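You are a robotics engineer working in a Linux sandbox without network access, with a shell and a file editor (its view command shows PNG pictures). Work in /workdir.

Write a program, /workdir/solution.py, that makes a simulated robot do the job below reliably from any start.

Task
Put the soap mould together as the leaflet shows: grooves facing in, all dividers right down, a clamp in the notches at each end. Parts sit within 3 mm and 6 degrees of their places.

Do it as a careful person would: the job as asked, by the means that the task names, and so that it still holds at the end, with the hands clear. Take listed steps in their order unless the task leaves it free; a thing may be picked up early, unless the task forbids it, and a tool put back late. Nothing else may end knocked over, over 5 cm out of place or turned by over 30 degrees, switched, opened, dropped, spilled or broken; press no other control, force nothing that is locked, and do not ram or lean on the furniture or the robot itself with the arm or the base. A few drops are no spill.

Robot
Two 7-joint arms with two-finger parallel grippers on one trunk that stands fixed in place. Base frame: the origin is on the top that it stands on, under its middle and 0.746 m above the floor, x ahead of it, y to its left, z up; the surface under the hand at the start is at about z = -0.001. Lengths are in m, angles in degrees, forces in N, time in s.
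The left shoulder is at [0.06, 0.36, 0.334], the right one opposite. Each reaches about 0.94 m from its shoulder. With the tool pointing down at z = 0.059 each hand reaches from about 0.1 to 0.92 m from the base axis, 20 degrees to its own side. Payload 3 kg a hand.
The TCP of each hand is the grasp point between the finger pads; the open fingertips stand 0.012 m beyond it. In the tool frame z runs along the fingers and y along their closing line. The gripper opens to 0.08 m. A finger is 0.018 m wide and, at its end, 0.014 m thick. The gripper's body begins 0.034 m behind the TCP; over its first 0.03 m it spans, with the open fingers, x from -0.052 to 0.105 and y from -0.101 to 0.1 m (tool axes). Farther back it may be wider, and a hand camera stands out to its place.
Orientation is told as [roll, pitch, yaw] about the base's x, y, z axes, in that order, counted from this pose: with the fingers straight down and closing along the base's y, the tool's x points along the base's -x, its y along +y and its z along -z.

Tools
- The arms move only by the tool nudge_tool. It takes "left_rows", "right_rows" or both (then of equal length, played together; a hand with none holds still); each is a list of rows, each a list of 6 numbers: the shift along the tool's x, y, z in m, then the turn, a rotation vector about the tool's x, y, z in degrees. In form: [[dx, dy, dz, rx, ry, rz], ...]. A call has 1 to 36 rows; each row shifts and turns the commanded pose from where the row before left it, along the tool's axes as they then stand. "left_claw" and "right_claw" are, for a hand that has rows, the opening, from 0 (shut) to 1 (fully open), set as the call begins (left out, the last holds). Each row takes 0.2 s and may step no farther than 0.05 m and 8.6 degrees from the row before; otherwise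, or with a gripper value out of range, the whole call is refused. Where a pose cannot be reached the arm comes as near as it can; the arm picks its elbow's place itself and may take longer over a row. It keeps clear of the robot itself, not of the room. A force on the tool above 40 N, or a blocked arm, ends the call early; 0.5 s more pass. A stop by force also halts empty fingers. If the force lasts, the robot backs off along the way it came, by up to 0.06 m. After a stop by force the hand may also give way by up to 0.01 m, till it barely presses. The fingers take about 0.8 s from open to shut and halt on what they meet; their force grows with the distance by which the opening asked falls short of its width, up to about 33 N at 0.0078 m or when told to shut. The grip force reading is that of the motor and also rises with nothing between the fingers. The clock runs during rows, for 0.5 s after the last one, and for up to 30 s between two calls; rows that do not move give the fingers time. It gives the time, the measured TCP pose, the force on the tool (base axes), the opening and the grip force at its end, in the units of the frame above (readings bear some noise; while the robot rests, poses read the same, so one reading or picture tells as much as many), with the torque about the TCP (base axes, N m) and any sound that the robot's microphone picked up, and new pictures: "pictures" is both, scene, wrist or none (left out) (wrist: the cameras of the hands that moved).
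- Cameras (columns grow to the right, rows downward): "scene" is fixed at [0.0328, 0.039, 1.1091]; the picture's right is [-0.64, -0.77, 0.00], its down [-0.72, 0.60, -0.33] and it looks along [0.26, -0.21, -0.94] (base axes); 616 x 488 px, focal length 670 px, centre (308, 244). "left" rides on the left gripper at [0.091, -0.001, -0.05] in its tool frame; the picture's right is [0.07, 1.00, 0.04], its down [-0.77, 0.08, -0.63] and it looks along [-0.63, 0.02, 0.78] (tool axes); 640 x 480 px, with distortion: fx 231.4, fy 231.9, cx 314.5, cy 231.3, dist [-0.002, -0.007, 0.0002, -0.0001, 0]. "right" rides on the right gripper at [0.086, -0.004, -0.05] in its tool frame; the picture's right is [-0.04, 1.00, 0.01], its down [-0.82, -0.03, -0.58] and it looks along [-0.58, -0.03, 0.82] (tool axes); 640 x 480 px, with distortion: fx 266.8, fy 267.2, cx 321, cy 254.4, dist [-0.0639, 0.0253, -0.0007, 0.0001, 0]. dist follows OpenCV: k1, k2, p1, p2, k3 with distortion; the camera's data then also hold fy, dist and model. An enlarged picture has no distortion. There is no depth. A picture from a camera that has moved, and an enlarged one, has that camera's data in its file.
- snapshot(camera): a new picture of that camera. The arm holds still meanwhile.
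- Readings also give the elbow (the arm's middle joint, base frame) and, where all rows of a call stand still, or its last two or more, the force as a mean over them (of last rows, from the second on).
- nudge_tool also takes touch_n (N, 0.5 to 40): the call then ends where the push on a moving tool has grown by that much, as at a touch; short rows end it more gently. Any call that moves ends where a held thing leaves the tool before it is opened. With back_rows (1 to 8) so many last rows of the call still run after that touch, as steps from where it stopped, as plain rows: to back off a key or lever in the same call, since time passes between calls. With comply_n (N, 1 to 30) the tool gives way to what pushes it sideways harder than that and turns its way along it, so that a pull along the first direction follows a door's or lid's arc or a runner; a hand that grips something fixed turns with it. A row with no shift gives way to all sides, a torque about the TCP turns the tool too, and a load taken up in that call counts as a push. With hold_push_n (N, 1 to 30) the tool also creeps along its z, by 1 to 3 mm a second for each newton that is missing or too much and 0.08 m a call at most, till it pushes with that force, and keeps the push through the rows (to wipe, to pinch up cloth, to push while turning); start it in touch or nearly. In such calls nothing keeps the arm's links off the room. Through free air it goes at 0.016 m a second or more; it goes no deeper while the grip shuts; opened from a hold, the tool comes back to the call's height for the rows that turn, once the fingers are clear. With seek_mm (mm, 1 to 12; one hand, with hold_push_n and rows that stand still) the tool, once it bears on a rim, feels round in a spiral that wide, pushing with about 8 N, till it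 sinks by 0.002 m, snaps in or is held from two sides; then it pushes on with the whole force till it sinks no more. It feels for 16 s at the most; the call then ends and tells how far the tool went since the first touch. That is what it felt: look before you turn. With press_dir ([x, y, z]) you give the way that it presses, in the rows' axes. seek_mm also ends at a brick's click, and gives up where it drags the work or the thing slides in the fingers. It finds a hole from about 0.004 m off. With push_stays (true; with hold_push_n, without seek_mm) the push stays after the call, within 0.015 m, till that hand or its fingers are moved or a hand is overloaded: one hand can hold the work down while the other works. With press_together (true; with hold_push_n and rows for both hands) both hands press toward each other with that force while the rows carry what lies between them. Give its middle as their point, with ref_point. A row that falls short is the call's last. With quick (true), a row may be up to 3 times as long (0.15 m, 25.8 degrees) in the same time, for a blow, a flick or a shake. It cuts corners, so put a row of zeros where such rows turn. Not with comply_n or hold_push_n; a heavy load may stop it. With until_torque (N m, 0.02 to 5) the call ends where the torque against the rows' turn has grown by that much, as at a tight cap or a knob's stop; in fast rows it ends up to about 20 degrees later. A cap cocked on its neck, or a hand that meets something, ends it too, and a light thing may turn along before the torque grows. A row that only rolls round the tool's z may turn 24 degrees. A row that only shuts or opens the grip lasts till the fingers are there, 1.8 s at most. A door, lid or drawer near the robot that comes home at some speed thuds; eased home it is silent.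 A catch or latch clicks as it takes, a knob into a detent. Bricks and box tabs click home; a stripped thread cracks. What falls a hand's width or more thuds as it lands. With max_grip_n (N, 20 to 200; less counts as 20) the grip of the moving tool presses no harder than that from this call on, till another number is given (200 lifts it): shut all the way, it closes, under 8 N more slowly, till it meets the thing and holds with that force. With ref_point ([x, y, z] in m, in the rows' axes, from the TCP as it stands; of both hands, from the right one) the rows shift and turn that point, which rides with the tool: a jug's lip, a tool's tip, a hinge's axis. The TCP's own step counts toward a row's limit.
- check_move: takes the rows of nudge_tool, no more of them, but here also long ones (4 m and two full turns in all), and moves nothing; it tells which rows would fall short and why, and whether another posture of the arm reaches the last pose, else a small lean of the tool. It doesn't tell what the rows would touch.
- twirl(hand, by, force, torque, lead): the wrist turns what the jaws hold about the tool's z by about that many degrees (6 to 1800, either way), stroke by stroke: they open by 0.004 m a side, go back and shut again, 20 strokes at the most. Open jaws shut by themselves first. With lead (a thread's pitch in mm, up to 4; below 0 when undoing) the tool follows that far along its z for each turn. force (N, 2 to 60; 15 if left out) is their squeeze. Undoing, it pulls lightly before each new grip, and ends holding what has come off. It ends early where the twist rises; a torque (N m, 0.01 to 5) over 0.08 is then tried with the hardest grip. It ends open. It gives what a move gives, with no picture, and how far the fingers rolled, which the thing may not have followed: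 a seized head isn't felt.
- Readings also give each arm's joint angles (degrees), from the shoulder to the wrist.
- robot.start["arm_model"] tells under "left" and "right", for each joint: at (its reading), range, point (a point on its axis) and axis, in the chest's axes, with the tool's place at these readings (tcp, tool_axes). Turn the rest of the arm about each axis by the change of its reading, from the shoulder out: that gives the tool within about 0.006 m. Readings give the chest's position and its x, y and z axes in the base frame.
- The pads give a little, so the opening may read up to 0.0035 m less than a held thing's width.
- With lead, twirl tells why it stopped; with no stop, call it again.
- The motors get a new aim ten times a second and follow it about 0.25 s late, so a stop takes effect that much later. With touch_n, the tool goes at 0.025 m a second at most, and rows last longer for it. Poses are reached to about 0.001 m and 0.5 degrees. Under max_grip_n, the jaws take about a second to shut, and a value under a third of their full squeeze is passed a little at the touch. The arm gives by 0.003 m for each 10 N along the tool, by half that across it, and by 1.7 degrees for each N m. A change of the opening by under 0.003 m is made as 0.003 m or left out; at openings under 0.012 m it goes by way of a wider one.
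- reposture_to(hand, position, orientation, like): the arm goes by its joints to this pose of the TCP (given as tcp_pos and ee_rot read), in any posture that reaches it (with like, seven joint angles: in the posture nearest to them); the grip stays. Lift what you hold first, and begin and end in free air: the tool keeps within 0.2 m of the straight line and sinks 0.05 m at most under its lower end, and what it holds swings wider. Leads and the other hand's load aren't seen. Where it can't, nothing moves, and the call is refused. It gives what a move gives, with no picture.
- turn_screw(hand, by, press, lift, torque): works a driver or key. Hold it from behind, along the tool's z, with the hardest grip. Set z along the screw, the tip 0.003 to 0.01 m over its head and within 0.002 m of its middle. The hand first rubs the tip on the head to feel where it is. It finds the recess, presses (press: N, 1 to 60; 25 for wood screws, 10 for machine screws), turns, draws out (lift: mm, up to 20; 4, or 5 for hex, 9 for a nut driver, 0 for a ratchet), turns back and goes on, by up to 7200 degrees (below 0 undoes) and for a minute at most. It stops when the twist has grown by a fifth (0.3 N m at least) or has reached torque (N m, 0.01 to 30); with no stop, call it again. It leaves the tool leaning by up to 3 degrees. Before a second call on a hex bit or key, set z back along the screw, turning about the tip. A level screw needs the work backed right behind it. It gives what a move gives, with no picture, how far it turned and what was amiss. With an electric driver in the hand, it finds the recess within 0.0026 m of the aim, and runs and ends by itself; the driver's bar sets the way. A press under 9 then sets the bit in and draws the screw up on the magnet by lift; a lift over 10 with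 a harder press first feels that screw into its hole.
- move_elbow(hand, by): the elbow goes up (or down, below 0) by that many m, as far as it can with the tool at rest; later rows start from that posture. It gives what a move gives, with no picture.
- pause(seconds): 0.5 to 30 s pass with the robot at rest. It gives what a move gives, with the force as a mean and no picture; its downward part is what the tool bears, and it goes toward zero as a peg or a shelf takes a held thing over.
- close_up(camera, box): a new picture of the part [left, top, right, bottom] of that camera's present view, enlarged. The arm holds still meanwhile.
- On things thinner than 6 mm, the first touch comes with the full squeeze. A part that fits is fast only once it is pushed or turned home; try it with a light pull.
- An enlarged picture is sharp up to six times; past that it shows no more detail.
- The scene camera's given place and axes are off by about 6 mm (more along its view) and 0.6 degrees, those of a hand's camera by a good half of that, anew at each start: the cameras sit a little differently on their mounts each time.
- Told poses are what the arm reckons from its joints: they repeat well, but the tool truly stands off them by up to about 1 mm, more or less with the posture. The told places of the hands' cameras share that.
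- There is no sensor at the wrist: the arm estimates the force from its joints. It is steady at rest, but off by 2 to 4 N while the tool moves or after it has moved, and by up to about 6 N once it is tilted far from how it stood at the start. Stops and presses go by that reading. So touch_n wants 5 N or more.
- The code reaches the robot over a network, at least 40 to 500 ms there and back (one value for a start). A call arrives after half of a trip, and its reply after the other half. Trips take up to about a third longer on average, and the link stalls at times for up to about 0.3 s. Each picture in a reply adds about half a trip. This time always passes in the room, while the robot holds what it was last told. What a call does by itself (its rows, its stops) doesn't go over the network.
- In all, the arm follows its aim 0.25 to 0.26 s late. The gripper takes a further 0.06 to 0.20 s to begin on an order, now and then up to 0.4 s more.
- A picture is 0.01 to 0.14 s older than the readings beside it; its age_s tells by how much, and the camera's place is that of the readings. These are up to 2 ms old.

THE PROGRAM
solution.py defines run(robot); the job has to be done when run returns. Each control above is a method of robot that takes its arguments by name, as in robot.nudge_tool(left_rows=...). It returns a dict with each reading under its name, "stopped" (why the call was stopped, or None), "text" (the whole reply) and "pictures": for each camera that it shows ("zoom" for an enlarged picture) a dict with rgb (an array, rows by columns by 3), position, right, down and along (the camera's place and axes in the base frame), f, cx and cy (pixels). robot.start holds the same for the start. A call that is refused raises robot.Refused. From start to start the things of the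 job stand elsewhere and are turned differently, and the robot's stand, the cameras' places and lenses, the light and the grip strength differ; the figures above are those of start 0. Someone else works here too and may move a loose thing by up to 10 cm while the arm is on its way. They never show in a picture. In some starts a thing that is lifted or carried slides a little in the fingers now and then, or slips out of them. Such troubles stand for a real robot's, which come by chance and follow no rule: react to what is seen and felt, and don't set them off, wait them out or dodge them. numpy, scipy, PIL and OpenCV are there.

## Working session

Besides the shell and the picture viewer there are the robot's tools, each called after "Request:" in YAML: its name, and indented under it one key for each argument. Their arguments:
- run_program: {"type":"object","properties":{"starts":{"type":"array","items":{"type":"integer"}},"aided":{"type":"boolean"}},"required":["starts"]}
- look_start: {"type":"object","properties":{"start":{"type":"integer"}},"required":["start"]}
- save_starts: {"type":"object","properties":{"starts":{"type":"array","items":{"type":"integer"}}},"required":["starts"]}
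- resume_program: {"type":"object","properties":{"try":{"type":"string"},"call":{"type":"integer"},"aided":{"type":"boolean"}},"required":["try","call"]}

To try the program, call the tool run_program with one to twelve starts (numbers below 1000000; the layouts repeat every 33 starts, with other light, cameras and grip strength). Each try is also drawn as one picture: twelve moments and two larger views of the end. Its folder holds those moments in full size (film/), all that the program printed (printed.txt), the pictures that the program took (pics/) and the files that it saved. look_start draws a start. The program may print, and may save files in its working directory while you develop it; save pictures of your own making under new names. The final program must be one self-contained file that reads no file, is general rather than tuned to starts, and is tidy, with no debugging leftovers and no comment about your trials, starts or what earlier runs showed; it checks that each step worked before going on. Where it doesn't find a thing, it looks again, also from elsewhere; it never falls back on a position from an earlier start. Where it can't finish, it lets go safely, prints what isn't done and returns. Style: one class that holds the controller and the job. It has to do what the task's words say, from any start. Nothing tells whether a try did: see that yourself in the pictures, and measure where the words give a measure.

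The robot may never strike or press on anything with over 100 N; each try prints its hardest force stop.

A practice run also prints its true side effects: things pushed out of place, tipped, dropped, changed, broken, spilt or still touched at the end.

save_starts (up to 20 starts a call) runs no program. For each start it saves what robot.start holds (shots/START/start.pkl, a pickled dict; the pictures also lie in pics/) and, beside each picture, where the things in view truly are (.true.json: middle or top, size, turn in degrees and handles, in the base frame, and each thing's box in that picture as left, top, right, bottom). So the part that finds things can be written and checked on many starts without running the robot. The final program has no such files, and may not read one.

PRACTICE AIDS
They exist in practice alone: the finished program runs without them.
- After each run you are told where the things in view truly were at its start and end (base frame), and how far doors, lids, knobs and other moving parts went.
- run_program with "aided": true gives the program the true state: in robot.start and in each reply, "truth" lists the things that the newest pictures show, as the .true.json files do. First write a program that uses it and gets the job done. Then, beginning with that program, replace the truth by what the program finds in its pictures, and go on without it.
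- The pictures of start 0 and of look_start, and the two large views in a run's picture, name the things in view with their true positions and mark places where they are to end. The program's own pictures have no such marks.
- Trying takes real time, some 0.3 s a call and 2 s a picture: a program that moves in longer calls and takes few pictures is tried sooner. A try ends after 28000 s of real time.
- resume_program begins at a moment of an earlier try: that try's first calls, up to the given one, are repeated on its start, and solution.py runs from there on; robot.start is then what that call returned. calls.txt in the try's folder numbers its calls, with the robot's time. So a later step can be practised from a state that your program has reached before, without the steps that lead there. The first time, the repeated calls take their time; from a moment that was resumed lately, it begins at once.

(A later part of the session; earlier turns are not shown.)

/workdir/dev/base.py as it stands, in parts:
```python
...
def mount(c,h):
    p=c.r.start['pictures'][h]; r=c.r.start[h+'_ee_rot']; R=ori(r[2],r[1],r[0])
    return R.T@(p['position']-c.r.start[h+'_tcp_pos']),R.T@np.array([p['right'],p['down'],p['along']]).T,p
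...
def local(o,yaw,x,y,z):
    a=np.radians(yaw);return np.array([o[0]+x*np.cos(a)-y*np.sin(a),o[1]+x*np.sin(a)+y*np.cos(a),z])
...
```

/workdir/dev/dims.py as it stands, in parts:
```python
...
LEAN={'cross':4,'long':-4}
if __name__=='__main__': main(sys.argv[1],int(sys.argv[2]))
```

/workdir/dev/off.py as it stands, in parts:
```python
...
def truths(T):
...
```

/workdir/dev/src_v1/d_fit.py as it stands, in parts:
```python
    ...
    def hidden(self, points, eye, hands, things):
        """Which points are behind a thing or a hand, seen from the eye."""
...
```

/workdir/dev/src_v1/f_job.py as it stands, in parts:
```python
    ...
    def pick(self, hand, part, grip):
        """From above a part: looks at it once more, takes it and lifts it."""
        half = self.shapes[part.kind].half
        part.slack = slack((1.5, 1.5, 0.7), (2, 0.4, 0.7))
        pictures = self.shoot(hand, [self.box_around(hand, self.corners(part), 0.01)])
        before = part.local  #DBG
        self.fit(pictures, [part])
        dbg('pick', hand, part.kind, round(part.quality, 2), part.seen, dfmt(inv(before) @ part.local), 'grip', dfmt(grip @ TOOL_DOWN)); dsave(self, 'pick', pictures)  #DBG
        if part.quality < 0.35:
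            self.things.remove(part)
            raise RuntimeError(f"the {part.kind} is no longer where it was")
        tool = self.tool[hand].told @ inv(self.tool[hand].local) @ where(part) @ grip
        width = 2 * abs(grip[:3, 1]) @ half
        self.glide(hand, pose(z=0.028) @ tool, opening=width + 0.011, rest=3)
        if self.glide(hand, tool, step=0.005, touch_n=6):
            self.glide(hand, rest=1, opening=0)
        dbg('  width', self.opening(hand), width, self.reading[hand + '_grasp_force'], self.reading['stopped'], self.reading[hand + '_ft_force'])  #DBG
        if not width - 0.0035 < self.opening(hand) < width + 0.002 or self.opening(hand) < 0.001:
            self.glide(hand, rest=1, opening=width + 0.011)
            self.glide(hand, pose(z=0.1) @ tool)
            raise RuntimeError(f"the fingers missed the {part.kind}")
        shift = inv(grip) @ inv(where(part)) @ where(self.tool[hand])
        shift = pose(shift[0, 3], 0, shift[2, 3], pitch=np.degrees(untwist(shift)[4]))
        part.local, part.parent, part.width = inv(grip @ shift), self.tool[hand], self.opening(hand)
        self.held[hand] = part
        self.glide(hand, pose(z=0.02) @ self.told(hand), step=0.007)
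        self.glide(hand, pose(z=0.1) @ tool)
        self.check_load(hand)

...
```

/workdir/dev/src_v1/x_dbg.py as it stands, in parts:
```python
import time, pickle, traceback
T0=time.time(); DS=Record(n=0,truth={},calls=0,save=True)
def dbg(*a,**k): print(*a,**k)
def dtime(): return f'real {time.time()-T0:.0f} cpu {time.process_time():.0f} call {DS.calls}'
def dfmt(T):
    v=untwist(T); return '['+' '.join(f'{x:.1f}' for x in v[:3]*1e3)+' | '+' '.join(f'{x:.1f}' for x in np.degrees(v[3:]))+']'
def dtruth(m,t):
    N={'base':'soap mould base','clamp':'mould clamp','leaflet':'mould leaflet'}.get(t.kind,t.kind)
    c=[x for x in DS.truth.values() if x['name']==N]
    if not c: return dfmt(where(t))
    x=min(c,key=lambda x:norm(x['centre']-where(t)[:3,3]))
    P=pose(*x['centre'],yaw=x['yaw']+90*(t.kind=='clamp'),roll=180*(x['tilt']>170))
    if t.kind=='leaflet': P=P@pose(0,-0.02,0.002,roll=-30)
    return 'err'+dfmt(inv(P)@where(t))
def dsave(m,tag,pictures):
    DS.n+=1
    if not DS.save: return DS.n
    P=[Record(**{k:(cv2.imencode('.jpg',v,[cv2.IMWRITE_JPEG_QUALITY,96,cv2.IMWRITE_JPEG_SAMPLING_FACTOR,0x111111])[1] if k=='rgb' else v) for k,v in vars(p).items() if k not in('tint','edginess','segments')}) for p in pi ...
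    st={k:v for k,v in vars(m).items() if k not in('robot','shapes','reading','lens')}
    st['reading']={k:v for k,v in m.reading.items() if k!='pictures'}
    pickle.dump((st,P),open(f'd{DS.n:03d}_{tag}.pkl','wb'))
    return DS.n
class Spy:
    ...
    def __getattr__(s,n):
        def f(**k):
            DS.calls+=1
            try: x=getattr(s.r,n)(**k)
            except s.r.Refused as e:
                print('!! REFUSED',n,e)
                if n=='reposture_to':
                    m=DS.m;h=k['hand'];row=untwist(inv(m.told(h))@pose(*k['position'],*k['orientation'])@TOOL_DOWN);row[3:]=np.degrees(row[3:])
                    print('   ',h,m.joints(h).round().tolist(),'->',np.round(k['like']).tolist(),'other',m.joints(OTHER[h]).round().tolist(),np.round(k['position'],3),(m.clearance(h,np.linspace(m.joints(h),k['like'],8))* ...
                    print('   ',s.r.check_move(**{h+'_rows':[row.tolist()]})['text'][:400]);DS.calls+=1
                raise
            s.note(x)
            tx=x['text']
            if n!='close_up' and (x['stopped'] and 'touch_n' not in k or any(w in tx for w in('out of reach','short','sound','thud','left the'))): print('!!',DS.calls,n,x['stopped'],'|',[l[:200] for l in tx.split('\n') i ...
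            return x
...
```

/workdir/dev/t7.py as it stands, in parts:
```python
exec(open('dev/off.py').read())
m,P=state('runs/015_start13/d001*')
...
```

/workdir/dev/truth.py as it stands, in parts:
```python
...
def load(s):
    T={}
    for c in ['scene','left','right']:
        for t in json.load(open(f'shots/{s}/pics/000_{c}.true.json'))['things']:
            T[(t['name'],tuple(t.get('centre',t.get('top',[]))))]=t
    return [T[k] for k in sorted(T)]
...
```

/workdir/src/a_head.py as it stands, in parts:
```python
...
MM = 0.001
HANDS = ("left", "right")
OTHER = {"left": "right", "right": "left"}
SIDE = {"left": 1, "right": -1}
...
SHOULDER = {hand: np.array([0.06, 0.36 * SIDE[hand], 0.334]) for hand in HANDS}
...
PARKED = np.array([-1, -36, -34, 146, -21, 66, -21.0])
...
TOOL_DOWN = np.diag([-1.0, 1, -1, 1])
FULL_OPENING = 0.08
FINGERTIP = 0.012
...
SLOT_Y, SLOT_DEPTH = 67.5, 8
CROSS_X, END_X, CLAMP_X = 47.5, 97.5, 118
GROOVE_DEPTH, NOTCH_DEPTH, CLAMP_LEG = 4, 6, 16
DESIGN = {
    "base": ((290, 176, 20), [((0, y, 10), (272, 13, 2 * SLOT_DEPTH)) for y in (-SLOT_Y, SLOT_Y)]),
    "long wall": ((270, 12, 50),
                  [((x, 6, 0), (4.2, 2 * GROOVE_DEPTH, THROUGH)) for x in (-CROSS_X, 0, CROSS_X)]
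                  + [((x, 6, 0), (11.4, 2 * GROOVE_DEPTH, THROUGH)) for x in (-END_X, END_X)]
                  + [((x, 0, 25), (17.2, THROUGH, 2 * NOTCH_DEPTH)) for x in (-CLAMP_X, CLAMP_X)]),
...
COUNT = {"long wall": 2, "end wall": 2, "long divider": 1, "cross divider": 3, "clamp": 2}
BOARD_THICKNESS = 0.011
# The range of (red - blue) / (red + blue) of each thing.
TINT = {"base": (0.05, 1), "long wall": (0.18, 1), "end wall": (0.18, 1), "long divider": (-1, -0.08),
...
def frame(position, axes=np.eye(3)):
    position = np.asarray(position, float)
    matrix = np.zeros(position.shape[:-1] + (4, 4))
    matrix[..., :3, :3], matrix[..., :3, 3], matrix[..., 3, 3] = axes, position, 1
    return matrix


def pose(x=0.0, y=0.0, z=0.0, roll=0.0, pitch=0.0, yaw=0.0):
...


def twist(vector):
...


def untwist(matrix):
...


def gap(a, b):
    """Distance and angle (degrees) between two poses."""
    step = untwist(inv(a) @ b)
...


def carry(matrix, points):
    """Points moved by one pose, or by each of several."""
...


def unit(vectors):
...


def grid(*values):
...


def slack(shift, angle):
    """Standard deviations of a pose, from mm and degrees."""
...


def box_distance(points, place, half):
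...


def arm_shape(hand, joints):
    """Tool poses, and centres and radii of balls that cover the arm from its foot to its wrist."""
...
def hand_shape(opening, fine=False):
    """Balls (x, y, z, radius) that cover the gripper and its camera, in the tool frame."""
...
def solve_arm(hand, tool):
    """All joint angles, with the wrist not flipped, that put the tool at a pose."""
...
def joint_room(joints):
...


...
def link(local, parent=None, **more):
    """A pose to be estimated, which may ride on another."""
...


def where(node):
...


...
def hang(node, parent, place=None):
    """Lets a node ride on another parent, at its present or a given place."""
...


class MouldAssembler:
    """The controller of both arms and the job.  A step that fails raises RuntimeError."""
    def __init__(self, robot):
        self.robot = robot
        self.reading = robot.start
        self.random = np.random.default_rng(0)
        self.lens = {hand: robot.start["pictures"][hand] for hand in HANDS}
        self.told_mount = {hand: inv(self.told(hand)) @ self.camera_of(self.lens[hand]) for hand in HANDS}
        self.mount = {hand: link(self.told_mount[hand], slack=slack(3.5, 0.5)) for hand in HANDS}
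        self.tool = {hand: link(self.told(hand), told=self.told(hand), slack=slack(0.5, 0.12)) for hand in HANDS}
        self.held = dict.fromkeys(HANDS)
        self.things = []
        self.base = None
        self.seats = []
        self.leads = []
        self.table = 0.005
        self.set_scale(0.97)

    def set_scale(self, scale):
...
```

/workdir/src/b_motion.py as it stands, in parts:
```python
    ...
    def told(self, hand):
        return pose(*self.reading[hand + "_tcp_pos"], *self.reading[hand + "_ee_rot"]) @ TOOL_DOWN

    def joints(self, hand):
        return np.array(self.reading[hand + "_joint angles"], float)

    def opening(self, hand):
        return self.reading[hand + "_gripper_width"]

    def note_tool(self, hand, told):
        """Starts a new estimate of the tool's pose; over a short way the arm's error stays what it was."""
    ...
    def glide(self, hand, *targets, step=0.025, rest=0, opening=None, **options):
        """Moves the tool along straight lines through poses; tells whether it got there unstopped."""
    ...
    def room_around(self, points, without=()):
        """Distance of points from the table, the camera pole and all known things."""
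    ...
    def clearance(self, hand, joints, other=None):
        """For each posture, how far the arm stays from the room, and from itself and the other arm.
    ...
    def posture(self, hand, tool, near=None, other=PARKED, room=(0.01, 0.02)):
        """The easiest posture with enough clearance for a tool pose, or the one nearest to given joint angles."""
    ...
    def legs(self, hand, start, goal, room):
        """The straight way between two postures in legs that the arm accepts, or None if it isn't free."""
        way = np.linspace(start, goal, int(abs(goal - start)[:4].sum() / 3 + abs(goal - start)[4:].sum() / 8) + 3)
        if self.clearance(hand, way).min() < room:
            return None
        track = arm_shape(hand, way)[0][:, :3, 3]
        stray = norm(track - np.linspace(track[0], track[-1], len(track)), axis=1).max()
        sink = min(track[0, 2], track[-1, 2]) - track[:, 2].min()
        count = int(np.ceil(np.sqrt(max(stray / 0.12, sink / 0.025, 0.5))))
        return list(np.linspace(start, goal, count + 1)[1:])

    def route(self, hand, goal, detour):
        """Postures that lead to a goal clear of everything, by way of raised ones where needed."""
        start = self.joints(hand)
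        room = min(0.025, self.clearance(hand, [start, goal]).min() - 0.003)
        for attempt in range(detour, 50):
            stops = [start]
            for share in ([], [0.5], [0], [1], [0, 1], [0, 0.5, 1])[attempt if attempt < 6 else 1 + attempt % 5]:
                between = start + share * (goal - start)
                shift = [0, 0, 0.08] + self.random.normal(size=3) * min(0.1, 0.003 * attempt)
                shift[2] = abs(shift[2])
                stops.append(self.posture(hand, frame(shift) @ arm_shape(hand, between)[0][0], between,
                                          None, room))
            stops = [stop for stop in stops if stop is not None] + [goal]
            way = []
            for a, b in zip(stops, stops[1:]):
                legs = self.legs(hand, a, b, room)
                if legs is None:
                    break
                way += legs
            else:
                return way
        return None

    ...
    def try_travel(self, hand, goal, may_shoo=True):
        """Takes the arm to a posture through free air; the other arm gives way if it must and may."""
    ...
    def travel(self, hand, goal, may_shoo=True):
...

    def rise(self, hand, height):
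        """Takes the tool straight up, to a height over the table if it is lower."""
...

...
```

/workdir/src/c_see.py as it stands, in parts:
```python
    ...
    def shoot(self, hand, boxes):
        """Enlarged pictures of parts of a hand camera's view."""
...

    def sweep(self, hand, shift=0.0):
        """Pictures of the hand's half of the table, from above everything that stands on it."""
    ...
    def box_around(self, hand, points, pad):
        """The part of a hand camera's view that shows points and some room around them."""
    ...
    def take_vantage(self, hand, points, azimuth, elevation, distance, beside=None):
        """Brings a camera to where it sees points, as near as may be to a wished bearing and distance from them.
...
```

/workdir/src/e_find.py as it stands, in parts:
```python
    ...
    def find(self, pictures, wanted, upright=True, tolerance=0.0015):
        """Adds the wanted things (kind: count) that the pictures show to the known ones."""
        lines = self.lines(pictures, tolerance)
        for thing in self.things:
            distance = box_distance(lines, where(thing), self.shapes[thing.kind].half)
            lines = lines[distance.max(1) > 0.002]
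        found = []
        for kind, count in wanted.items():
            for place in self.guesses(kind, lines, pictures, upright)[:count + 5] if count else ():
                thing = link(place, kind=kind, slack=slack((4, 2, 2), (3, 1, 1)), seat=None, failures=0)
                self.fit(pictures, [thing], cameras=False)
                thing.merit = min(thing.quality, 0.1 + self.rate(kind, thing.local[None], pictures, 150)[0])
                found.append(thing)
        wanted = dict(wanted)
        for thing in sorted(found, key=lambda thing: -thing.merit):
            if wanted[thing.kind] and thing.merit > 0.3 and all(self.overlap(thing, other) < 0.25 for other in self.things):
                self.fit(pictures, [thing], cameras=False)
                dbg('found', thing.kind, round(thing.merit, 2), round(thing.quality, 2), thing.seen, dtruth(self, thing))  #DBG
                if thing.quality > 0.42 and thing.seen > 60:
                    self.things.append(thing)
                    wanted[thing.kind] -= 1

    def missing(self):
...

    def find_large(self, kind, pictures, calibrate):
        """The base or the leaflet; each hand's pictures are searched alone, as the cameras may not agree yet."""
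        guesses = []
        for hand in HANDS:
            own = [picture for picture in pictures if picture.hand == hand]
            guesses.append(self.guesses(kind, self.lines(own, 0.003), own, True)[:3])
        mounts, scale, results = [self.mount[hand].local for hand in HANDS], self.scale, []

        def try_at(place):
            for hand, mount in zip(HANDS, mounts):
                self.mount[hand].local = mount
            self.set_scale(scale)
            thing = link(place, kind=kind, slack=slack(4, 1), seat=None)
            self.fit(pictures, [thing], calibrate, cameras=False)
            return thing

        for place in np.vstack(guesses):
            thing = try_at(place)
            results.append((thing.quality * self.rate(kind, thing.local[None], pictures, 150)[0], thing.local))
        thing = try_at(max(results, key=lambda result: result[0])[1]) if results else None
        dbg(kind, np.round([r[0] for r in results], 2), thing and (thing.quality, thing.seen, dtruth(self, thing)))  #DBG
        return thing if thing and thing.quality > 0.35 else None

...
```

```bash
cd /workdir && python - <<'EOF'
p='src/b_motion.py';s=open(p).read()
s=s.replace("if self.clearance(hand, way).min() < room:","if (self.clearance(hand, way) < room).any():")
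s=s.replace("room = min(0.025, self.clearance(hand, [start, goal]).min() - 0.003)","room = np.minimum((0.025, 0.045), self.clearance(hand, [start, goal]).min(0) - 0.003)")
open(p,'w').write(s)
EOF
git mv 2>/dev/null; rm src/f_job.py
cat > src/f_take.py <<'EOF'
    # ---------------------------------------------------------------- taking parts

    def grips(self, kind, side=0):
        """Ways to pinch a part from above, or from a side so many degrees round its length."""
        legs = CLAMP_LEG * MM * self.scale if kind == "clamp" else 0
        _, width, height = 2 * self.shapes[kind].half - (0, 0, legs)
        if side % 180:
            width, height = height, width
        depth = min(0.007, height - FINGERTIP - (0.003 if legs else 0))
        return [Record(cost=abs(x) / 25 + abs(tilt) / 8 + 1.5 * (x * (yaw - 90) < 0), width=width,
                       flat=height - depth <= FINGERTIP + 1e-6,
                       tool=pose(z=legs / 2, roll=side) @ pose(x * MM * self.scale, 0, height / 2 - depth, pitch=tilt)
                       @ pose(yaw=yaw) @ TOOL_DOWN)
                for x in sorted({sign * x for x in GRIP_X[kind] for sign in (-1, 1)})
                for tilt in (0, -10, 10, -20, 20, -32, 32) for yaw in (0, 180)]

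    def hand_room(self, tool, opening, part):
        """How far the fingers, and the rest of the hand, stay from everything but a part."""
        balls = hand_shape(opening, fine=True)
        room = self.room_around(carry(tool, balls[:, :3]), [part]) - balls[:, 3]
        fingers = balls[:, 3] < 0.002
        return room[..., fingers].min(-1), room[..., ~fingers].min(-1)

    def reach(self, hand, tool, rise):
        """A cost, and the postures at a tool pose and straight above it; None if the arm can't move between them."""
        low = self.posture(hand, tool, room=(-0.02, 0.025))
        high = None if low is None else self.posture(hand, pose(z=rise) @ tool, low, room=(0, 0.025))
        if high is None or abs(high - low).max() > 40:
            return None
        tight = max(0, 12 - min(joint_room(low), joint_room(high)))
        close = max(0, 0.07 - self.clearance(hand, [low, high], PARKED)[:, 1].min())
        return Record(cost=tight / 2.5 + close / 0.007 + max(0, 75 - low[3]) / 10 + abs(low[4]) / 40, low=low, high=high)

    def release_height(self, part, tool):
        """How far above its seat a part has to be let go for the hand to stay clear, and the hand's room there."""
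        heights = np.r_[0:5:0.5, 5:22:2] * MM
        fingers, rest = self.hand_room(frame(heights[:, None] * (0, 0, 1)) @ tool,
                                       max(0.013, 2 * self.shapes[part.kind].half[1] + 0.008), part)
        for height, room in zip(heights[fingers > 0.0003], rest[fingers > 0.0003]):
            if room > 0.003:
                return height, room
        return np.inf, 0

    def plan_seat(self, hand, part, grip, seats, limit=np.inf):
        """The easiest seat for a part held at a grip, if there is one that costs less than a limit."""
        best = None
        for seat in seats:
            for way in seat.ways:
                tool = where(self.base) @ way @ grip
                height, room = self.release_height(part, tool)
                cost = max(0, 0.02 - room) / 0.003 + height / 0.003 + 3 * seat.failures * self.random.random()
                if cost < limit and height < seat.narrows[-1] - 0.0012:
                    bring = self.reach(hand, pose(z=height) @ tool, seat.narrows[0] + 0.05)
                    if bring and cost + bring.cost < limit:
                        limit = cost + bring.cost
                        best = Record(cost=limit, seat=seat, way=way, postures=[bring.low, bring.high])
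        return best

    def free_grips(self, part, sides):
        """The grips from these sides that point downward and have room, their costs raised where it is tight."""
        for side in sides:
            for grip in self.grips(part.kind, side):
                tool, body = where(part) @ grip.tool, hand_shape(0)[:-4]
                own = box_distance(carry(grip.tool, body[:, :3]), np.eye(4), self.shapes[part.kind].half) - body[:, 3]
                if tool[2, 2] < -0.55 and own.min() > 0.003:
                    fingers, rest = self.hand_room(tool, grip.width + 0.011, part)
                    if fingers > -0.005 and rest > 0.002:
                        grip.cost += (max(0, 0.004 - fingers) / 0.0007 + max(0, 0.015 - rest) / 0.003
                                      + part.failures * (1 + 3 * self.random.random()))
                        yield grip

    def plan_fetch(self, parts, seats):
        """The easiest choice of part, hand and grip: to go straight to a seat, or else to the other hand."""
        for direct in (True, False):
            options, best = [], None
            for part in parts:
                for grip in self.free_grips(part, [0] if direct else [0, 90, 180, 270]):
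                    if direct or abs(grip.tool[0, 3]) > 0.03 and grip.tool[0, 3] * grip.tool[0, 0] > 0:
                        options += [(grip.cost, part, grip, hand) for hand in HANDS]
            for cost, part, grip, hand in sorted(options, key=lambda option: option[0]):
                limit = best.cost - cost if best else np.inf
                fetch = limit > 0 and self.reach(hand, where(part) @ grip.tool, 0.1)
                if fetch and fetch.cost < limit:
                    bring = self.plan_seat(hand, part, grip.tool, seats, limit - fetch.cost) if direct else Record(cost=0)
                    if bring:
                        best = Record(cost=cost + fetch.cost + bring.cost, part=part, grip=grip, hand=hand, over=fetch.high)
            if best:
                return best
        raise RuntimeError(f"no hand can take a {seats[0].kind}")

    def grasp(self, hand, part, grip):
        """From a little way off: looks at a part once more, and closes the fingers on it."""
        passed = part is self.held[OTHER[hand]]
        part.slack = slack(3, 3) if passed else slack((1.5, 1.5, 0.7), (2, 0.7, 0.7))
        pictures = [self.shoot(each, [self.box_around(each, self.corners(part), 0.01)])[0]
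                    for each in (HANDS if passed else [hand])]
        before = part.local  #DBG
        self.fit(pictures, [part])
        dbg('grasp', dsave(self, 'pick', pictures), hand, part.kind, round(part.quality, 2), part.seen, dfmt(inv(before) @ part.local), 'grip', dfmt(grip.tool @ TOOL_DOWN))  #DBG
        if part.quality < 0.45:
            raise RuntimeError(f"the {part.kind} is not where it was")
        tool = self.tool[hand].told @ inv(self.tool[hand].local) @ where(part) @ grip.tool
        opening = grip.width + 0.011
        self.glide(hand, tool @ pose(z=-0.028), opening=opening, rest=3)
        self.glide(hand, tool @ pose(z=0.003 * grip.flat), step=0.005 - 0.003 * grip.flat, touch_n=7)
        if gap(self.told(hand), tool)[0] < 0.004:
            self.glide(hand, rest=1, opening=0)
        dbg('  width', self.opening(hand), round(grip.width, 4), self.reading[hand + '_grasp_force'], dfmt(inv(tool) @ self.told(hand)), self.reading[hand + '_ft_force'])  #DBG
        if not max(0.001, grip.width - 0.0035) < self.opening(hand) < grip.width + 0.002:
            self.glide(hand, rest=1, opening=opening)
            self.glide(hand, self.told(hand) @ pose(z=-0.06))
            raise RuntimeError(f"the fingers missed the {part.kind}")
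        shift = inv(grip.tool) @ inv(where(part)) @ where(self.tool[hand])
        shift = pose(shift[0, 3], 0, shift[2, 3], pitch=np.degrees(untwist(shift)[4]))
        if passed:
            self.let_go(OTHER[hand])
        part.local, part.parent, part.width = inv(grip.tool @ shift), self.tool[hand], self.opening(hand)
        self.held[hand], part.seat = part, None

    def let_go(self, hand, parent=None):
        """Opens the fingers a little, backs away from the part and opens them fully."""
        part, self.held[hand] = self.held[hand], None
        hang(part, parent)
        self.glide(hand, rest=2, opening=max(0.013, part.width + 0.008))
        self.glide(hand, self.told(hand) @ pose(z=-0.03), step=0.01)
        self.glide(hand, self.told(hand) @ pose(z=-0.05))
        self.glide(hand, rest=1, opening=FULL_OPENING)

    def fetch(self, parts, seats):
        plan = self.plan_fetch(parts, seats)
        hand, part = plan.hand, plan.part
        dbg('FETCH', part.kind, hand, round(plan.cost, 1), 'clock', self.reading['clock'], dtime())  #DBG
        self.at_work, part.home = [part], where(part)
        self.leads = [part.home[:3, 3]]
        self.travel(hand, plan.over)
        self.grasp(hand, part, plan.grip)
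        self.glide(hand, pose(z=0.02) @ self.told(hand), step=0.007)
        self.glide(hand, pose(z=0.08) @ self.told(hand))

    def meeting(self, giver, grip):
        """Postures of both arms from which the free hand can advance to a grip on the other's part."""
        taker, hold = OTHER[giver], inv(self.held[giver].local)
        across = unit(grip[:3, 2] - hold[:3, 2]) * SIDE[giver]
        best = None
        for _ in range(250):
            up = -grip[:3, 2] - hold[:3, 2] + 0.4 * self.random.normal(size=3)
            ahead = unit(np.cross(across, up))
            place = (pose(*(0.36, 0, 0.36, 0, -15, 0) + self.random.normal(size=6) * (0.05, 0.04, 0.05, 20, 25, 30))
                     @ frame(np.zeros(3), np.array([ahead, across, np.cross(ahead, across)])))
            offer = self.posture(giver, place @ hold, room=(0.04, 0.05))
            ready = None if offer is None else self.posture(taker, place @ grip @ pose(z=-0.09), None, offer, (0.04, 0.02))
            if ready is not None:
                ends = [self.posture(taker, place @ grip, ready), self.posture(giver, place @ hold @ pose(z=-0.08), offer)]
                if all(end is not None for end in ends):
                    cost = abs(np.array(ends) - [ready, offer]).max() - 2 * min(25, joint_room(ends + [ready, offer]).min())
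                    if best is None or cost < best[0]:
                        best = cost, offer, ready
        return best and best[1:]

    def hand_over(self, giver, seats):
        """Passes a part to the other hand, which takes it by its upper edge."""
        part, taker = self.held[giver], OTHER[giver]
        theirs, options = hand_shape(part.width + 0.008, fine=True), []
        for grip in self.grips(part.kind):
            own = hand_shape(grip.width + 0.011, fine=True)
            apart = (norm(carry(part.local @ grip.tool, own[:, :3])[:, None] - theirs[:, :3], axis=2)
                     - own[:, 3:] - theirs[:, 3]).min()
            if apart > 0.008:
                options.append((grip.cost + max(0, 0.045 - apart) / 0.003 + part.failures * self.random.random(), grip))
        for _, grip in sorted(options, key=lambda option: option[0])[:12]:
            postures = self.plan_seat(taker, part, grip.tool, seats) and self.meeting(giver, grip.tool)
            if postures:
                dbg('HANDOVER', part.kind, giver, np.round(postures).tolist(), dtime())  #DBG
                self.travel(giver, postures[0])
                self.travel(taker, postures[1], False)
                self.grasp(taker, part, grip)
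                return
        raise RuntimeError(f"the {part.kind} can't be brought to its place as it is held")

EOF
cat > src/g_put.py <<'EOF'
    # ---------------------------------------------------------------- putting parts in

    def lay_out_seats(self):
        """The places of the parts on the base, with the heights above them at which the way gets narrow."""
        for kind, foot, narrows, spots in (
                ("long wall", -SLOT_DEPTH, [SLOT_DEPTH], [(0, -SLOT_Y, 0), (0, SLOT_Y, 180)]),
                ("end wall", 0, [RIM], [(-END_X, 0, -90), (END_X, 0, 90)]),
                ("long divider", 0, [RIM], [(0, 0, 0)]),
                ("cross divider", 0, [RIM, SLIT], [(x, 0, 90) for x in (-CROSS_X, 0, CROSS_X)]),
                ("clamp", RIM - NOTCH_DEPTH - CLAMP_LEG, [CLAMP_LEG, NOTCH_DEPTH], [(-CLAMP_X, 0, 90), (CLAMP_X, 0, 90)])):
            height = DESIGN["base"][0][2] / 2 + foot + DESIGN[kind][0][2] / 2
            for x, y, yaw in spots:
                place = pose(*np.array([x, y, height]) * self.scale * MM, yaw=yaw)
                self.seats.append(Record(key=object(), kind=kind, narrows=np.array(narrows) * self.scale * MM, failures=0,
                                         ways=[place] if "wall" in kind else [place, place @ pose(yaw=180)]))

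    def seated(self, kind):
        return [thing for thing in self.things if thing.seat and thing.kind == kind]

    def free_seats(self, kind):
        taken = [thing.seat for thing in self.seated(kind)]
        return [seat for seat in self.seats if seat.kind == kind and seat not in taken]

    def offsets(self, part, goal):
        """Where the two lower corners of a part are from where they should end, in the goal's axes."""
        corners = grid((-1, 1), [0], [-1]) * self.shapes[part.kind].half
        return carry(inv(goal) @ where(part), corners) - corners

    def note_seat(self, part):
        """Notes the seat whose last narrow a free part has passed, if any, and how high its two ends still are."""
        part.seat = None
        for seat in self.free_seats(part.kind):
            for way in seat.ways:
                off = self.offsets(part, where(self.base) @ way)
                if (abs(off[:, :2]).max() < 0.003 and abs(off[:, 2]).max() < seat.narrows[-1] - 0.0008
                        and gap(where(part), where(self.base) @ way)[1] < 6):
                    part.seat, part.way, part.high = seat, way, off[:, 2]
        hang(part, self.base if part.seat else None)

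    def aim(self, kind, way, deep):
        """The part's final pose, going by where the mouths of its grooves and slits really are."""
        ideal = where(self.base) @ way
        if kind == "long wall":
            return ideal

        def mouth(mate, height):
            spot = carry(inv(mate.way), way[:3, 3]) * (1, 0, 0) + (0, 0, height * self.shapes[mate.kind].half[2])
            return carry(inv(ideal) @ where(mate), spot)

        mates = self.seated("end wall" if kind == "long divider" else "long wall")
        first, second = sorted((mouth(mate, 1) for mate in mates), key=lambda spot: spot[0])
        middle = (first + second) / 2
        if deep and kind == "cross divider":
            middle = 0.3 * middle + 0.7 * mouth(self.seated("long divider")[0], 0.5)
        DS.span = ((second - first) * 1e3).round(1).tolist(), (middle * 1e3).round(1).tolist()  #DBG
        return ideal @ pose(*middle[:2], yaw=np.degrees(np.arctan2(*(second - first)[1::-1])))

    def measure(self, part):
        """Fits a part and the mould, in pictures of both the part's ends from both hands."""
        half = self.shapes[part.kind].half
        others = [self.base] + [thing for thing in self.things if thing.seat and thing is not part]
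        for thing in others:
            thing.slack = slack((0.5, 0.5, 0.2), (1, 0.15, 0.3))
        self.base.slack = slack((1, 1, 0.3), (0.15, 0.15, 0.4))
        part.slack = slack((3, 0.7, 3), (0.8, 4, 0.5))
        for _ in range(3):
            before = self.corners(part)
            ends = [carry(where(part), grid([0.8 * sign, sign], [0], (-1, 0.5)) * half) for sign in (-1, 1)]
            pictures = [picture for hand in HANDS
                        for picture in self.shoot(hand, [self.box_around(hand, end, 0.02) for end in ends])]
            was = part.local  #DBG
            self.fit(pictures, others + [part])
            dbg('   m', dsave(self, 'm', pictures), ' '.join(f'{t.quality * 100:.0f}' for t in others + [part]), 'inhand', dfmt(inv(was) @ part.local), 'miss', dfmt(DS.miss), 'F', [self.reading[h + '_ft_force'] for h in HANDS if self.held[h]], (self.reading['stopped'] or '')[:17])  #DBG
            if self.base.quality < 0.25:
                raise RuntimeError("the mould is not where it was")
            if part.quality > 0.4 and abs(self.corners(part) - before).max() < 0.006:
                return
        raise RuntimeError(f"the {part.kind} is not to be made out")

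    def steer(self, hand, *places, **options):
        """Moves the hand so that the held part goes through these poses."""
        to_tool = inv(self.held[hand].local) @ inv(self.tool[hand].local) @ self.told(hand)
        return self.glide(hand, *[place @ to_tool for place in places], **options)

    def entry(self, kind, end, lead, hook):
        """Poses about a narrow that lower one end into it, draw that end against its wall and lower the other."""
        corner = self.shapes[kind].half * (end, 0, -1)
        return [frame(corner + np.array([end * shift, 0, height]) * MM)
                @ pose(pitch=np.degrees(slant * MM / 2 / corner[0])) @ frame(-corner)
                for shift, height, slant in ((-hook, 4, lead), (-hook, 2, lead), (-hook, -2.5, lead),
                                             (0.7 * hook, -2.5, lead), (0.7 * hook, -2.5, 0), (0, -3.5, 0))]

    def watch(self, hand, spots, bearing, beside):
        """Brings a hand's camera to the side of the other hand's work."""
        if not any(self.take_vantage(hand, spots, bearing, 35, far, beside) for far in (0.2, 0.24, 0.28, 0.32)):
            raise RuntimeError(f"the {hand} hand finds no place to watch from")

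    def insert(self, hand, plan):
        """Brings the held part over its seat, leads it through each narrow, takes it down and lets it go."""
        part, seat, way = self.held[hand], plan.seat, plan.way
        self.at_work = [part, seat]
        self.travel(hand, plan.postures[1])
        mouth = where(self.base) @ way @ pose(z=seat.narrows[0])
        spots = carry(mouth, grid((-1, 1), [0], (-1, 0, 1)) * self.shapes[part.kind].half)
        self.watch(OTHER[hand], spots, np.degrees(np.arctan2(mouth[1, 1], mouth[0, 1])), plan.postures)
        self.steer(hand, mouth @ pose(z=0.025), step=0.005, touch_n=7)
        self.measure(part)
        for deep, level in enumerate(seat.narrows):
            lead, hook = (2, 0) if deep else ENTRY[part.kind]
            for attempt in range(8):
                miss = self.random.normal(size=2) * 0.08 * attempt * MM
                path = [pose(*miss, level) @ place for place in self.entry(part.kind, (1, -1)[attempt % 2], lead, hook)]
                self.steer(hand, self.aim(part.kind, way, deep) @ path[0], step=0.003, touch_n=10)
                self.measure(part)
                goal = self.aim(part.kind, way, deep)
                dbg('over', deep, ((self.offsets(part, goal @ path[0])) * 1e3).round(1).tolist(), DS.span)  #DBG
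                self.steer(hand, *[goal @ place for place in path[1:] for _ in range(2)], step=0.0015, touch_n=12)
                self.measure(part)
                off = self.offsets(part, self.aim(part.kind, way, deep))
                dbg('IN  ', deep, attempt, ((off - [0, 0, level]) * 1e3).round(1).tolist(), DS.span)  #DBG
                if off[:, 2].max() < level - 0.0015 and abs(off[:, :2]).max() < 0.002:
                    break
            else:
                raise RuntimeError(f"the {part.kind} doesn't go in")
        for _ in range(4):
            goal = self.aim(part.kind, way, True)
            height = self.release_height(part, goal @ inv(part.local))[0]
            if self.offsets(part, goal)[:, 2].max() < height + 0.0012:
                break
            self.steer(hand, goal @ pose(z=height), step=0.003, touch_n=10, rest=2)
            self.measure(part)
            dbg('DOWN', round(height * 1e3, 1), (self.offsets(part, self.aim(part.kind, way, True)) * 1e3).round(1).tolist())  #DBG
        self.let_go(hand, self.base)
        self.measure(part)
        self.note_seat(part)
        dbg('SEAT', bool(part.seat), (self.offsets(part, where(self.base) @ way) * 1e3).round(1).tolist())  #DBG
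        if not part.seat:
            raise RuntimeError(f"the {part.kind} has not stayed in its place")

    def press(self, part):
        """Pushes a part that stands high in its seat right down with shut fingers."""
        half, options = self.shapes[part.kind].half, []
        spot = where(self.base) @ part.way @ pose(0.45 * half[0] * np.sign(part.high[1] - part.high[0]), 0, half[2])
        for hand, yaw, tilt in itertools.product(HANDS, range(0, 360, 45), (0, -20, 20)):
            tool = spot @ pose(yaw=yaw, pitch=tilt) @ pose(z=FINGERTIP) @ TOOL_DOWN
            reach = self.hand_room(tool, 0, part)[1] > 0.008 and self.reach(hand, tool, 0.08)
            if reach:
                options.append((reach.cost + abs(tilt) / 4, hand, tool, reach))
        if not options:
            raise RuntimeError(f"no hand can press the {part.kind} down")
        _, hand, tool, reach = min(options, key=lambda option: option[0])
        dbg('PRESS', part.kind, hand, part.high.round(4), dtime())  #DBG
        self.travel(hand, reach.high)
        self.glide(hand, pose(z=part.high.max() + 0.008) @ tool, opening=0, rest=3)
        self.glide(hand, pose(z=-0.003) @ tool, step=0.002, touch_n=10 + 5 * part.presses)
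        self.glide(hand, pose(z=0.08) @ tool)
        self.glide(hand, rest=1, opening=FULL_OPENING)

EOF
cat > src/h_job.py <<'EOF'
    # ---------------------------------------------------------------- the job

    def forget(self, part):
        self.leads.append(where(part)[:3, 3])
        self.things.remove(part)

    def update(self, pictures):
        """Checks the known things against new pictures, and searches these for the missing ones."""
        parts = [thing for thing in self.things if thing.kind in COUNT and thing not in self.held.values()]
        for thing in parts + [self.base]:
            thing.slack = slack((1, 1, 1.5), (1.5, 0.7, 0.5))
        self.fit(pictures, [self.base] + parts)
        dbg('update', dsave(self, 'update', pictures), len(pictures), ' '.join(f'{t.kind[:6]}:{t.quality * 100:.0f}/{t.seen:.0f}' for t in [self.base] + parts if t.seen))  #DBG
        if self.base.seen > 60 and self.base.quality < 0.4:
            found = self.find_large("base", pictures, False)
            if found:
                self.base.local = min((found.local @ pose(yaw=yaw) for yaw in (0, 180)),
                                      key=lambda place: gap(place, self.base.local)[1])
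                self.fit(pictures, [self.base] + parts)
        for part in parts:
            if part.seen > 30 and part.quality < 0.42:
                self.things.remove(part)
        for upright in (True, False):
            if any(self.missing().values()):
                self.find(pictures, self.missing(), upright)
        for thing in self.things:
            if thing.kind in COUNT and thing not in self.held.values():
                self.note_seat(thing)

    def review(self, points):
        """Looks at a place from several sides."""
        free = [hand for hand in HANDS if not self.held[hand]]
        hand = min(free, key=lambda hand: abs(norm((points.mean(0) - SHOULDER[hand])[:2]) - 0.4))
        pictures = []
        for azimuth, elevation in ((90, 50), (140, 55), (180, 50), (220, 60), (270, 60), (0, 80)):
            if self.take_vantage(hand, points, azimuth * SIDE[hand], elevation, 0.26):
                pictures += self.shoot(hand, [self.box_around(hand, points, 0.02)])
        if pictures:
            self.update(pictures)

    def recover(self):
        """After a mishap: gets the hands clear, and looks how things stand now."""
        for hand in HANDS:
            self.rise(hand, 0.18)
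            if not self.held[hand]:
                self.glide(hand, rest=1, opening=FULL_OPENING)
        if self.leads and not any(self.held.values()):
            self.review(self.leads[-1] * (1, 1, 0) + grid((-0.13, 0.13), (-0.13, 0.13), [0.03]))
        self.leads = []
        self.review(self.corners(self.base))

    def search(self):
        """Looks over the whole table again."""
        pictures = []
        for hand in HANDS:
            pictures += self.sweep(hand, self.random.uniform(-0.04, 0.06))
        self.update(pictures)

    def undone(self):
        """The kinds of part, in the leaflet's order, that aren't all right down in their seats."""
        return [kind for kind in COUNT
                if sum(part.high.max() < HIGH for part in self.seated(kind)) < COUNT[kind]]

    def advance(self, kind):
        """Does the next thing needed for a step of the leaflet."""
        holder = next((hand for hand in HANDS if self.held[hand]), None)
        seats = self.free_seats(kind)
        high = [part for part in self.seated(kind) if part.high.max() >= HIGH]
        loose = [thing for thing in self.things if thing.kind == kind and not thing.seat]
        if holder and self.held[holder].kind != kind:
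            self.put_back(holder)
        elif holder:
            plan = self.plan_seat(holder, self.held[holder], inv(self.held[holder].local), seats)
            if plan:
                self.insert(holder, plan)
            else:
                self.hand_over(holder, seats)
        elif high and high[0].presses < 3:
            self.press(high[0])
            high[0].presses += 1
            self.review(self.corners(self.base))
        elif high:
            high[0].presses = 0
            self.fetch(high[:1], [high[0].seat])
        elif loose:
            self.fetch([part for part in loose if self.on_base(part)] or loose, seats)
        else:
            self.search()
            if self.missing()[kind] == len(seats):
                raise RuntimeError(f"no {kind} is to be found")

    def on_base(self, part):
        spots = carry(where(part), grid(np.linspace(-1, 1, 9), [0], (-1, 1)) * self.shapes[part.kind].half)
        return (abs(carry(inv(where(self.base)), spots)) < self.shapes["base"].half)[:, :2].all(1).any()

    def put_back(self, hand):
        """Sets the held part down where it was taken from."""
        part = self.held[hand]
        heading = np.degrees(np.arctan2(part.home[1, 0], part.home[0, 0]))
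        spot = part.home[:3, 3] * (1, 1, 0) + (0, 0, self.table + self.shapes[part.kind].half[2])
        for place in [part.home] + [pose(*spot, yaw=heading + yaw) for yaw in (0, 180)]:
            tool = place @ inv(part.local)
            reach = tool[2, 2] < -0.5 and self.reach(hand, tool, 0.1)
            if reach and self.try_travel(hand, reach.high):
                break
        self.glide(hand, pose(z=self.table - self.corners(part)[:, 2].min()) @ self.told(hand), step=0.004, touch_n=7)
        self.leads.append(where(part)[:3, 3])
        self.let_go(hand)

    def assemble(self):
        """Works through the leaflet until a last look shows it all done."""
        while self.undone():
            while self.undone():
                self.steps += 1
                if self.steps > MOST_STEPS:
                    return
                self.advance(self.undone()[0])
            self.review(self.corners(self.base))

    def work(self):
        for _ in range(MOST_MISHAPS):
            try:
                if self.seats:
                    self.recover()
                else:
                    self.survey()
                    self.lay_out_seats()
                self.assemble()
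                break
            except (RuntimeError, self.robot.Refused) as mishap:
                print("Mishap:", mishap)
                dbg('   ', dtime())  #DBG
                for each in self.at_work:
                    each.failures += 1
        for hand in HANDS:
            try:
                if self.held[hand]:
                    self.put_back(hand)
                self.rise(hand, 0.18)
                self.try_travel(hand, PARKED)
            except (RuntimeError, self.robot.Refused) as mishap:
                print("Mishap:", mishap)
        for t in self.things: dbg(t.kind, t.seat and dfmt(inv(t.way) @ t.local), end='; ')  #DBG
        print("Not done: " + ", ".join(self.undone()) if self.undone() else "The mould is put together.")


def run(robot):
    MouldAssembler(robot).work()
EOF
python - <<'EOF'
p='/workdir/src/a_head.py';s=open(p).read()
s=s.replace("GROOVE_DEPTH, NOTCH_DEPTH, CLAMP_LEG = 4, 6, 16\n","GROOVE_DEPTH, NOTCH_DEPTH, CLAMP_LEG = 4, 6, 16\nRIM, SLIT = 42, 26\n")
s=s.replace('''# The range of (red''','''# Where along its length a part may be gripped.
GRIP_X = {"long wall": (0, 25, 50, 72), "end wall": (0, 20, 38), "long divider": (0, 24, 48, 68),
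          "cross divider": (20, 30, 42), "clamp": (0, 22, 44)}
# As a part goes in: how far its first end leads, and how far that end keeps from its wall at first.
ENTRY = {"long wall": (6, 0.5), "end wall": (6, 1.5), "long divider": (6, 1.5), "cross divider": (3, 0), "clamp": (12, -1.5)}
# A part that stands this high (m) in its seat is not yet right down.
HIGH = 0.0015
MOST_STEPS, MOST_MISHAPS = 120, 25
# The range of (red''')
s=s.replace('''        self.leads = []
''','''        self.leads = []
        self.at_work = []
        self.steps = 0
''')
open(p,'w').write(s)
p='/workdir/src/e_find.py';s=open(p).read()
s=s.replace("seat=None, failures=0)","seat=None, failures=0, presses=0)")
s=s.replace('''        for hand in HANDS:
            own = [picture for picture in pictures if picture.hand == hand]
''','''        for hand in sorted({picture.hand for picture in pictures}):
            own = [picture for picture in pictures if picture.hand == hand]
''')
open(p,'w').write(s)
p='/workdir/src/x_dbg.py';s=open(p).read()
s=s.replace("calls=0,save=True)","calls=0,save=True,miss=np.eye(4),span='')\nMOST_MISHAPS=5")
s=s.replace("(m.clearance(h,np.linspace(m.joints(h),k['like'],8))*1e3).round())","(m.clearance(h,np.linspace(m.joints(h),k['like'],8))[:,1]*1e3).round())")
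s=s.replace('''                    print('   ',s.r.check_move(**{h+'_rows':[row.tolist()]})['text'][:400]);DS.calls+=1
''','')
open(p,'w').write(s)
EOF
cat > dev/fake.py <<'EOF'
exec(open('dev/off.py').read())
DS.save=False
VERB='-v' in sys.argv
LOG=[]
def dbg(*a,**k):
    if VERB: print(*a,**k)
    if a and a[0] in('FETCH',): LOG.append(f'{a[1][0]}{a[1].split()[-1][0]}:{a[2][0]}{a[3]}')
    if a and a[0] in('HANDOVER','PRESS'): LOG.append(a[0])
class Fake:
    class Refused(Exception): pass
    def __init__(s,n):
        s.start=pickle.load(open(f'shots/{n}/start.pkl','rb'));s.q={h:PARKED.copy() for h in HANDS};s.w={h:.08 for h in HANDS};s.m=None;s.minroom=[1,1]
    def rd(s):
        r={'stopped':None,'text':'','clock':0}
        for h in HANDS:
            T=arm_shape(h,s.q[h])[0][0]
            r.update({h+'_tcp_pos':T[:3,3],h+'_ee_rot':Rotation.from_matrix((T@TOOL_DOWN)[:3,:3]).as_euler('xyz',degrees=True),h+'_joint angles':s.q[h],h+'_gripper_width':s.w[h],h+'_grasp_force':0,h+'_ft_force':0})
        return r
    def nudge_tool(s,**k):
        for h in HANDS:
            if h+'_claw' in k: s.w[h]=k[h+'_claw']*.08 or s.next_w
            T=arm_shape(h,s.q[h])[0][0]
            for row in k.get(h+'_rows',[]):
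                if not any(row): continue
                T=T@twist(np.r_[row[:3],np.radians(row[3:])]);J=solve_arm(h,T)
                if not len(J) or abs(J-s.q[h]).max(1).min()>30: LOG.append('SHORT');break
                s.q[h]=J[norm(J-s.q[h],axis=1).argmin()]
        return s.rd()
    def reposture_to(s,hand,position,orientation,like):
        s.q[hand]=np.array(like);return s.rd()
def setup(n):
    r=Fake(n);m=MouldAssembler(r);m.reading=r.rd();T=load(n);TT=truths(T)
    b=[t for t in T if t['name']=='soap mould base'][0];m.set_scale(b['size'][0]/.29)
    for h in HANDS: m.note_tool(h,m.told(h))
    def survey():
        m.things=[link(P,kind=k,seat=None,failures=0,presses=0) for k,P in TT]
        m.base=[t for t in m.things if t.kind=='base'][0];m.table=m.base.local[2,3]-m.shapes['base'].half[2]-BOARD_THICKNESS
        for k in COUNT: COUNT[k]=COUNT0[k]
        for k in COUNT:
            while m.missing()[k]: m.things.append(link(pose(.4,.45,.04),kind=k,seat=None,failures=0,presses=0))
    def fit(pictures,things,**k):
        for t in things: t.quality=.8;t.seen=100
    g=m.grasp
    def grasp(hand,part,grip): r.next_w=grip.width;g(hand,part,grip);r.next_w=0
    p=m.press
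    def press(part): p(part);part.local=part.way
    w=m.watch
    def watch(hand,spots,*a):
        w(hand,spots,*a);C=where(m.tool[hand])@m.mount[hand].local
        hid=m.hidden(spots,C[:3,3],[(where(m.tool[h]),m.opening(h)) for h in HANDS],[t for t in m.things if t.kind=='leaflet']).sum()
        LOG.append(f'w{norm(C[:3,3]-spots.mean(0))*100:.0f}'+'!'*hid)
    m.survey=survey;m.fit=fit;m.shoot=lambda h,b:[0];m.grasp=grasp;m.press=press;m.watch=watch
    return m,r
COUNT0=dict(COUNT)
if __name__=='__main__':
  for n in [int(a) for a in sys.argv[1:] if a!='-v']:
    t=time.time();m,r=setup(n);LOG.clear();MOST_MISHAPS=2
    import io,contextlib
    o=io.StringIO()
    with contextlib.redirect_stdout(sys.stdout if VERB else o): m.work()
    print(n,f'{time.time()-t:.0f}s',' '.join(LOG).replace(' PRESS',''),o.getvalue().replace('The mould is put together.\n',''),flush=True)
EOF
export OMP_NUM_THREADS=1; (python dev/fake.py 0 1 2 3 & python dev/fake.py 5 13 16 6; wait)
```

```text
5 8s lw:r0.0 w30 lw:r3.2 w26 SHORT SHORT SHORT SHORT SHORT SHORT SHORT SHORT SHORT SHORT SHORT SHORT SHORT SHORT SHORT SHORT SHORT w27 SHORT SHORT SHORT SHORT SHORT SHORT SHORT SHORT SHORT SHORT SHORT SHORT SHORT SHORT SHORT SHORT SHORT Mishap: the long wall doesn't go in
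Mishap: the long wall doesn't go in
Not done: long wall, end wall, long divider, cross divider, clamp

0 26s lw:r0.0 w30 lw:r2.9 w30 SHORT SHORT ew:l3.6 w22 ew:l9.2 w32 ld:r0.0 w30 cd:l4.5 w22 cd:l7.5 w26 cd:r7.6 w35 cc:r6.3 SHORT HANDOVER w28 cc:r8.8 SHORT Mishap: the clamp can't be brought to its place as it is held
Mishap: the clamp can't be brought to its place as it is held
Not done: clamp

13 19s lw:r0.0 w30 lw:r1.0 w28 ew:l7.2 w33 ew:l15.3 w30 SHORT SHORT SHORT SHORT SHORT SHORT SHORT SHORT SHORT SHORT SHORT SHORT SHORT SHORT SHORT w30 SHORT SHORT SHORT SHORT SHORT SHORT SHORT SHORT SHORT SHORT SHORT SHORT SHORT SHORT SHORT Mishap: the end wall doesn't go in
Mishap: the end wall doesn't go in
Not done: end wall, long divider, cross divider, clamp

1 19s lw:r3.5 w27 lw:r4.2 w37 ew:r1.2 w28 ew:r1.8 SHORT SHORT Mishap: the left hand finds no place to watch from
Mishap: the fingers missed the end wall
Not done: end wall, long divider, cross divider, clamp

16 22s lw:r2.0 w33 lw:r6.7 w26 SHORT ew:l3.0 w30 SHORT SHORT ew:l4.4 w32 ld:l1.0 SHORT w29 cd:l1.2 w32 cd:l1.5 w27 cd:l2.3 w27 cc:r7.2 SHORT w28 cc:r10.1 w25 
2 4s lw:r0.1 w33 lw:l6.6 SHORT lw:l8.4 SHORT Mishap: the fingers missed the long wall
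Mishap: the fingers missed the long wall
Not done: long wall, end wall, long divider, cross divider, clamp

6 6s lw:r5.6 w30 Mishap: no hand can take a long wall
Mishap: no hand can take a long wall
Not done: long wall, end wall, long divider, cross divider, clamp

3 6s lw:l0.5 SHORT w33 lw:r5.8 w23 ew:r0.0 w32 ew:l3.6 w30 SHORT SHORT SHORT SHORT SHORT SHORT SHORT SHORT SHORT SHORT SHORT SHORT SHORT SHORT SHORT SHORT SHORT w30 SHORT SHORT SHORT SHORT SHORT SHORT SHORT SHORT SHORT SHORT SHORT SHORT SHORT SHORT SHORT SHORT SHORT Mishap: the end wall doesn't go in
Mishap: the end wall doesn't go in
Not done: end wall, long divider, cross divider, clamp
```

```bash
cd /workdir && sed -i "s/LOG.append('SHORT');break/LOG.append('SHORT'*(LOG[-1] not in('SHORT','')));dbg('SHORT',h,s.q[h].round(),T[:3,3].round(3),len(J));break/" dev/fake.py && export OMP_NUM_THREADS=1; for s in 5 2 3 1 13; do python dev/fake.py $s -v | grep "FETCH\|SHORT\|grasp" | uniq -w 8 | cut -c1-170| grep -B2 SHORT | head -8; done
```

```text
FETCH long wall right 3.2 clock 0 real 5 cpu 5 call 0
grasp 7 right long wall 0.8 100 [0.0 0.0 0.0 | 0.0 0.0 0.0] grip [69.3 0.0 17.1 | 0.0 0.0 180.0]
SHORT right [  42.   -1.  -10.  163.   -0.   18. -141.] [ 0.37 -0.16  0.1 ] 105
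5 7s lw:r0.0 w30 lw:r3.2 w26 SHORT                 w27 SHORT                 
FETCH long wall left 6.6 clock 0 real 3 cpu 3 call 0
grasp 7 left long wall 0.8 100 [0.0 0.0 0.0 | 0.0 0.0 0.0] grip [0.0 0.0 17.2 | 15.7 0.0 179.3]
SHORT left [  47.   -1.    7.  170.  -11.   21. -193.] [0.23 0.13 0.07] 67
FETCH long wall left 8.4 clock 0 real 4 cpu 4 call 0
grasp 10 left long wall 0.8 100 [0.0 0.0 0.0 | 0.0 0.0 0.0] grip [0.0 0.0 17.2 | 15.7 0.0 179.3]
SHORT left [  47.   -1.    7.  170.  -11.   21. -193.] [0.23 0.13 0.07] 67
2 4s lw:r0.1 w33 lw:l6.6 SHORT lw:l8.4 SHORT 
FETCH long wall left 0.5 clock 0 real 0 cpu 1 call 0
grasp 1 left long wall 0.8 100 [0.0 0.0 0.0 | 0.0 0.0 0.0] grip [0.0 0.0 17.2 | 0.0 0.0 180.0]
SHORT left [  -8.   -5.   -5.  163.   -1.   21. -113.] [0.41 0.44 0.1 ] 110
--
FETCH end wall left 3.6 clock 0 real 4 cpu 4 call 0
grasp 19 left end wall 0.8 100 [0.0 0.0 0.0 | 0.0 0.0 -0.0] grip [0.0 0.0 13.3 | 0.0 0.0 180.0]
SHORT left [  28.   -1.   20.  157.    1.   24. -141.] [0.33 0.07 0.12] 103
3 6s lw:l0.5 SHORT w33 lw:r5.8 w23 ew:r0.0 w32 ew:l3.6 w30 SHORT                 w30 SHORT                 
FETCH end wall right 1.8 clock 0 real 19 cpu 19 call 0
grasp 20 right end wall 0.8 100 [0.0 0.0 0.0 | 0.0 0.0 -0.0] grip [0.0 0.0 12.5 | 0.0 0.0 0.0]
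SHORT right [  50.   -5.    4.  165.    1.   20. -119.] [ 0.27 -0.08  0.09] 110
1 19s lw:r3.5 w27 lw:r4.2 w37 ew:r1.2 w28 ew:r1.8 SHORT  
FETCH end wall left 15.3 clock 0 real 7 cpu 7 call 0
grasp 19 left end wall 0.8 100 [0.0 0.0 0.0 | 0.0 0.0 -0.0] grip [-35.1 0.0 12.4 | 0.0 -20.0 0.0]
SHORT left [ 154.   -3.  -74.  164.   98.    1. -113.] [0.18 0.06 0.1 ] 105
13 18s lw:r0.0 w30 lw:r1.0 w28 ew:l7.2 w33 ew:l15.3 w30 SHORT               w30 SHORT               
```

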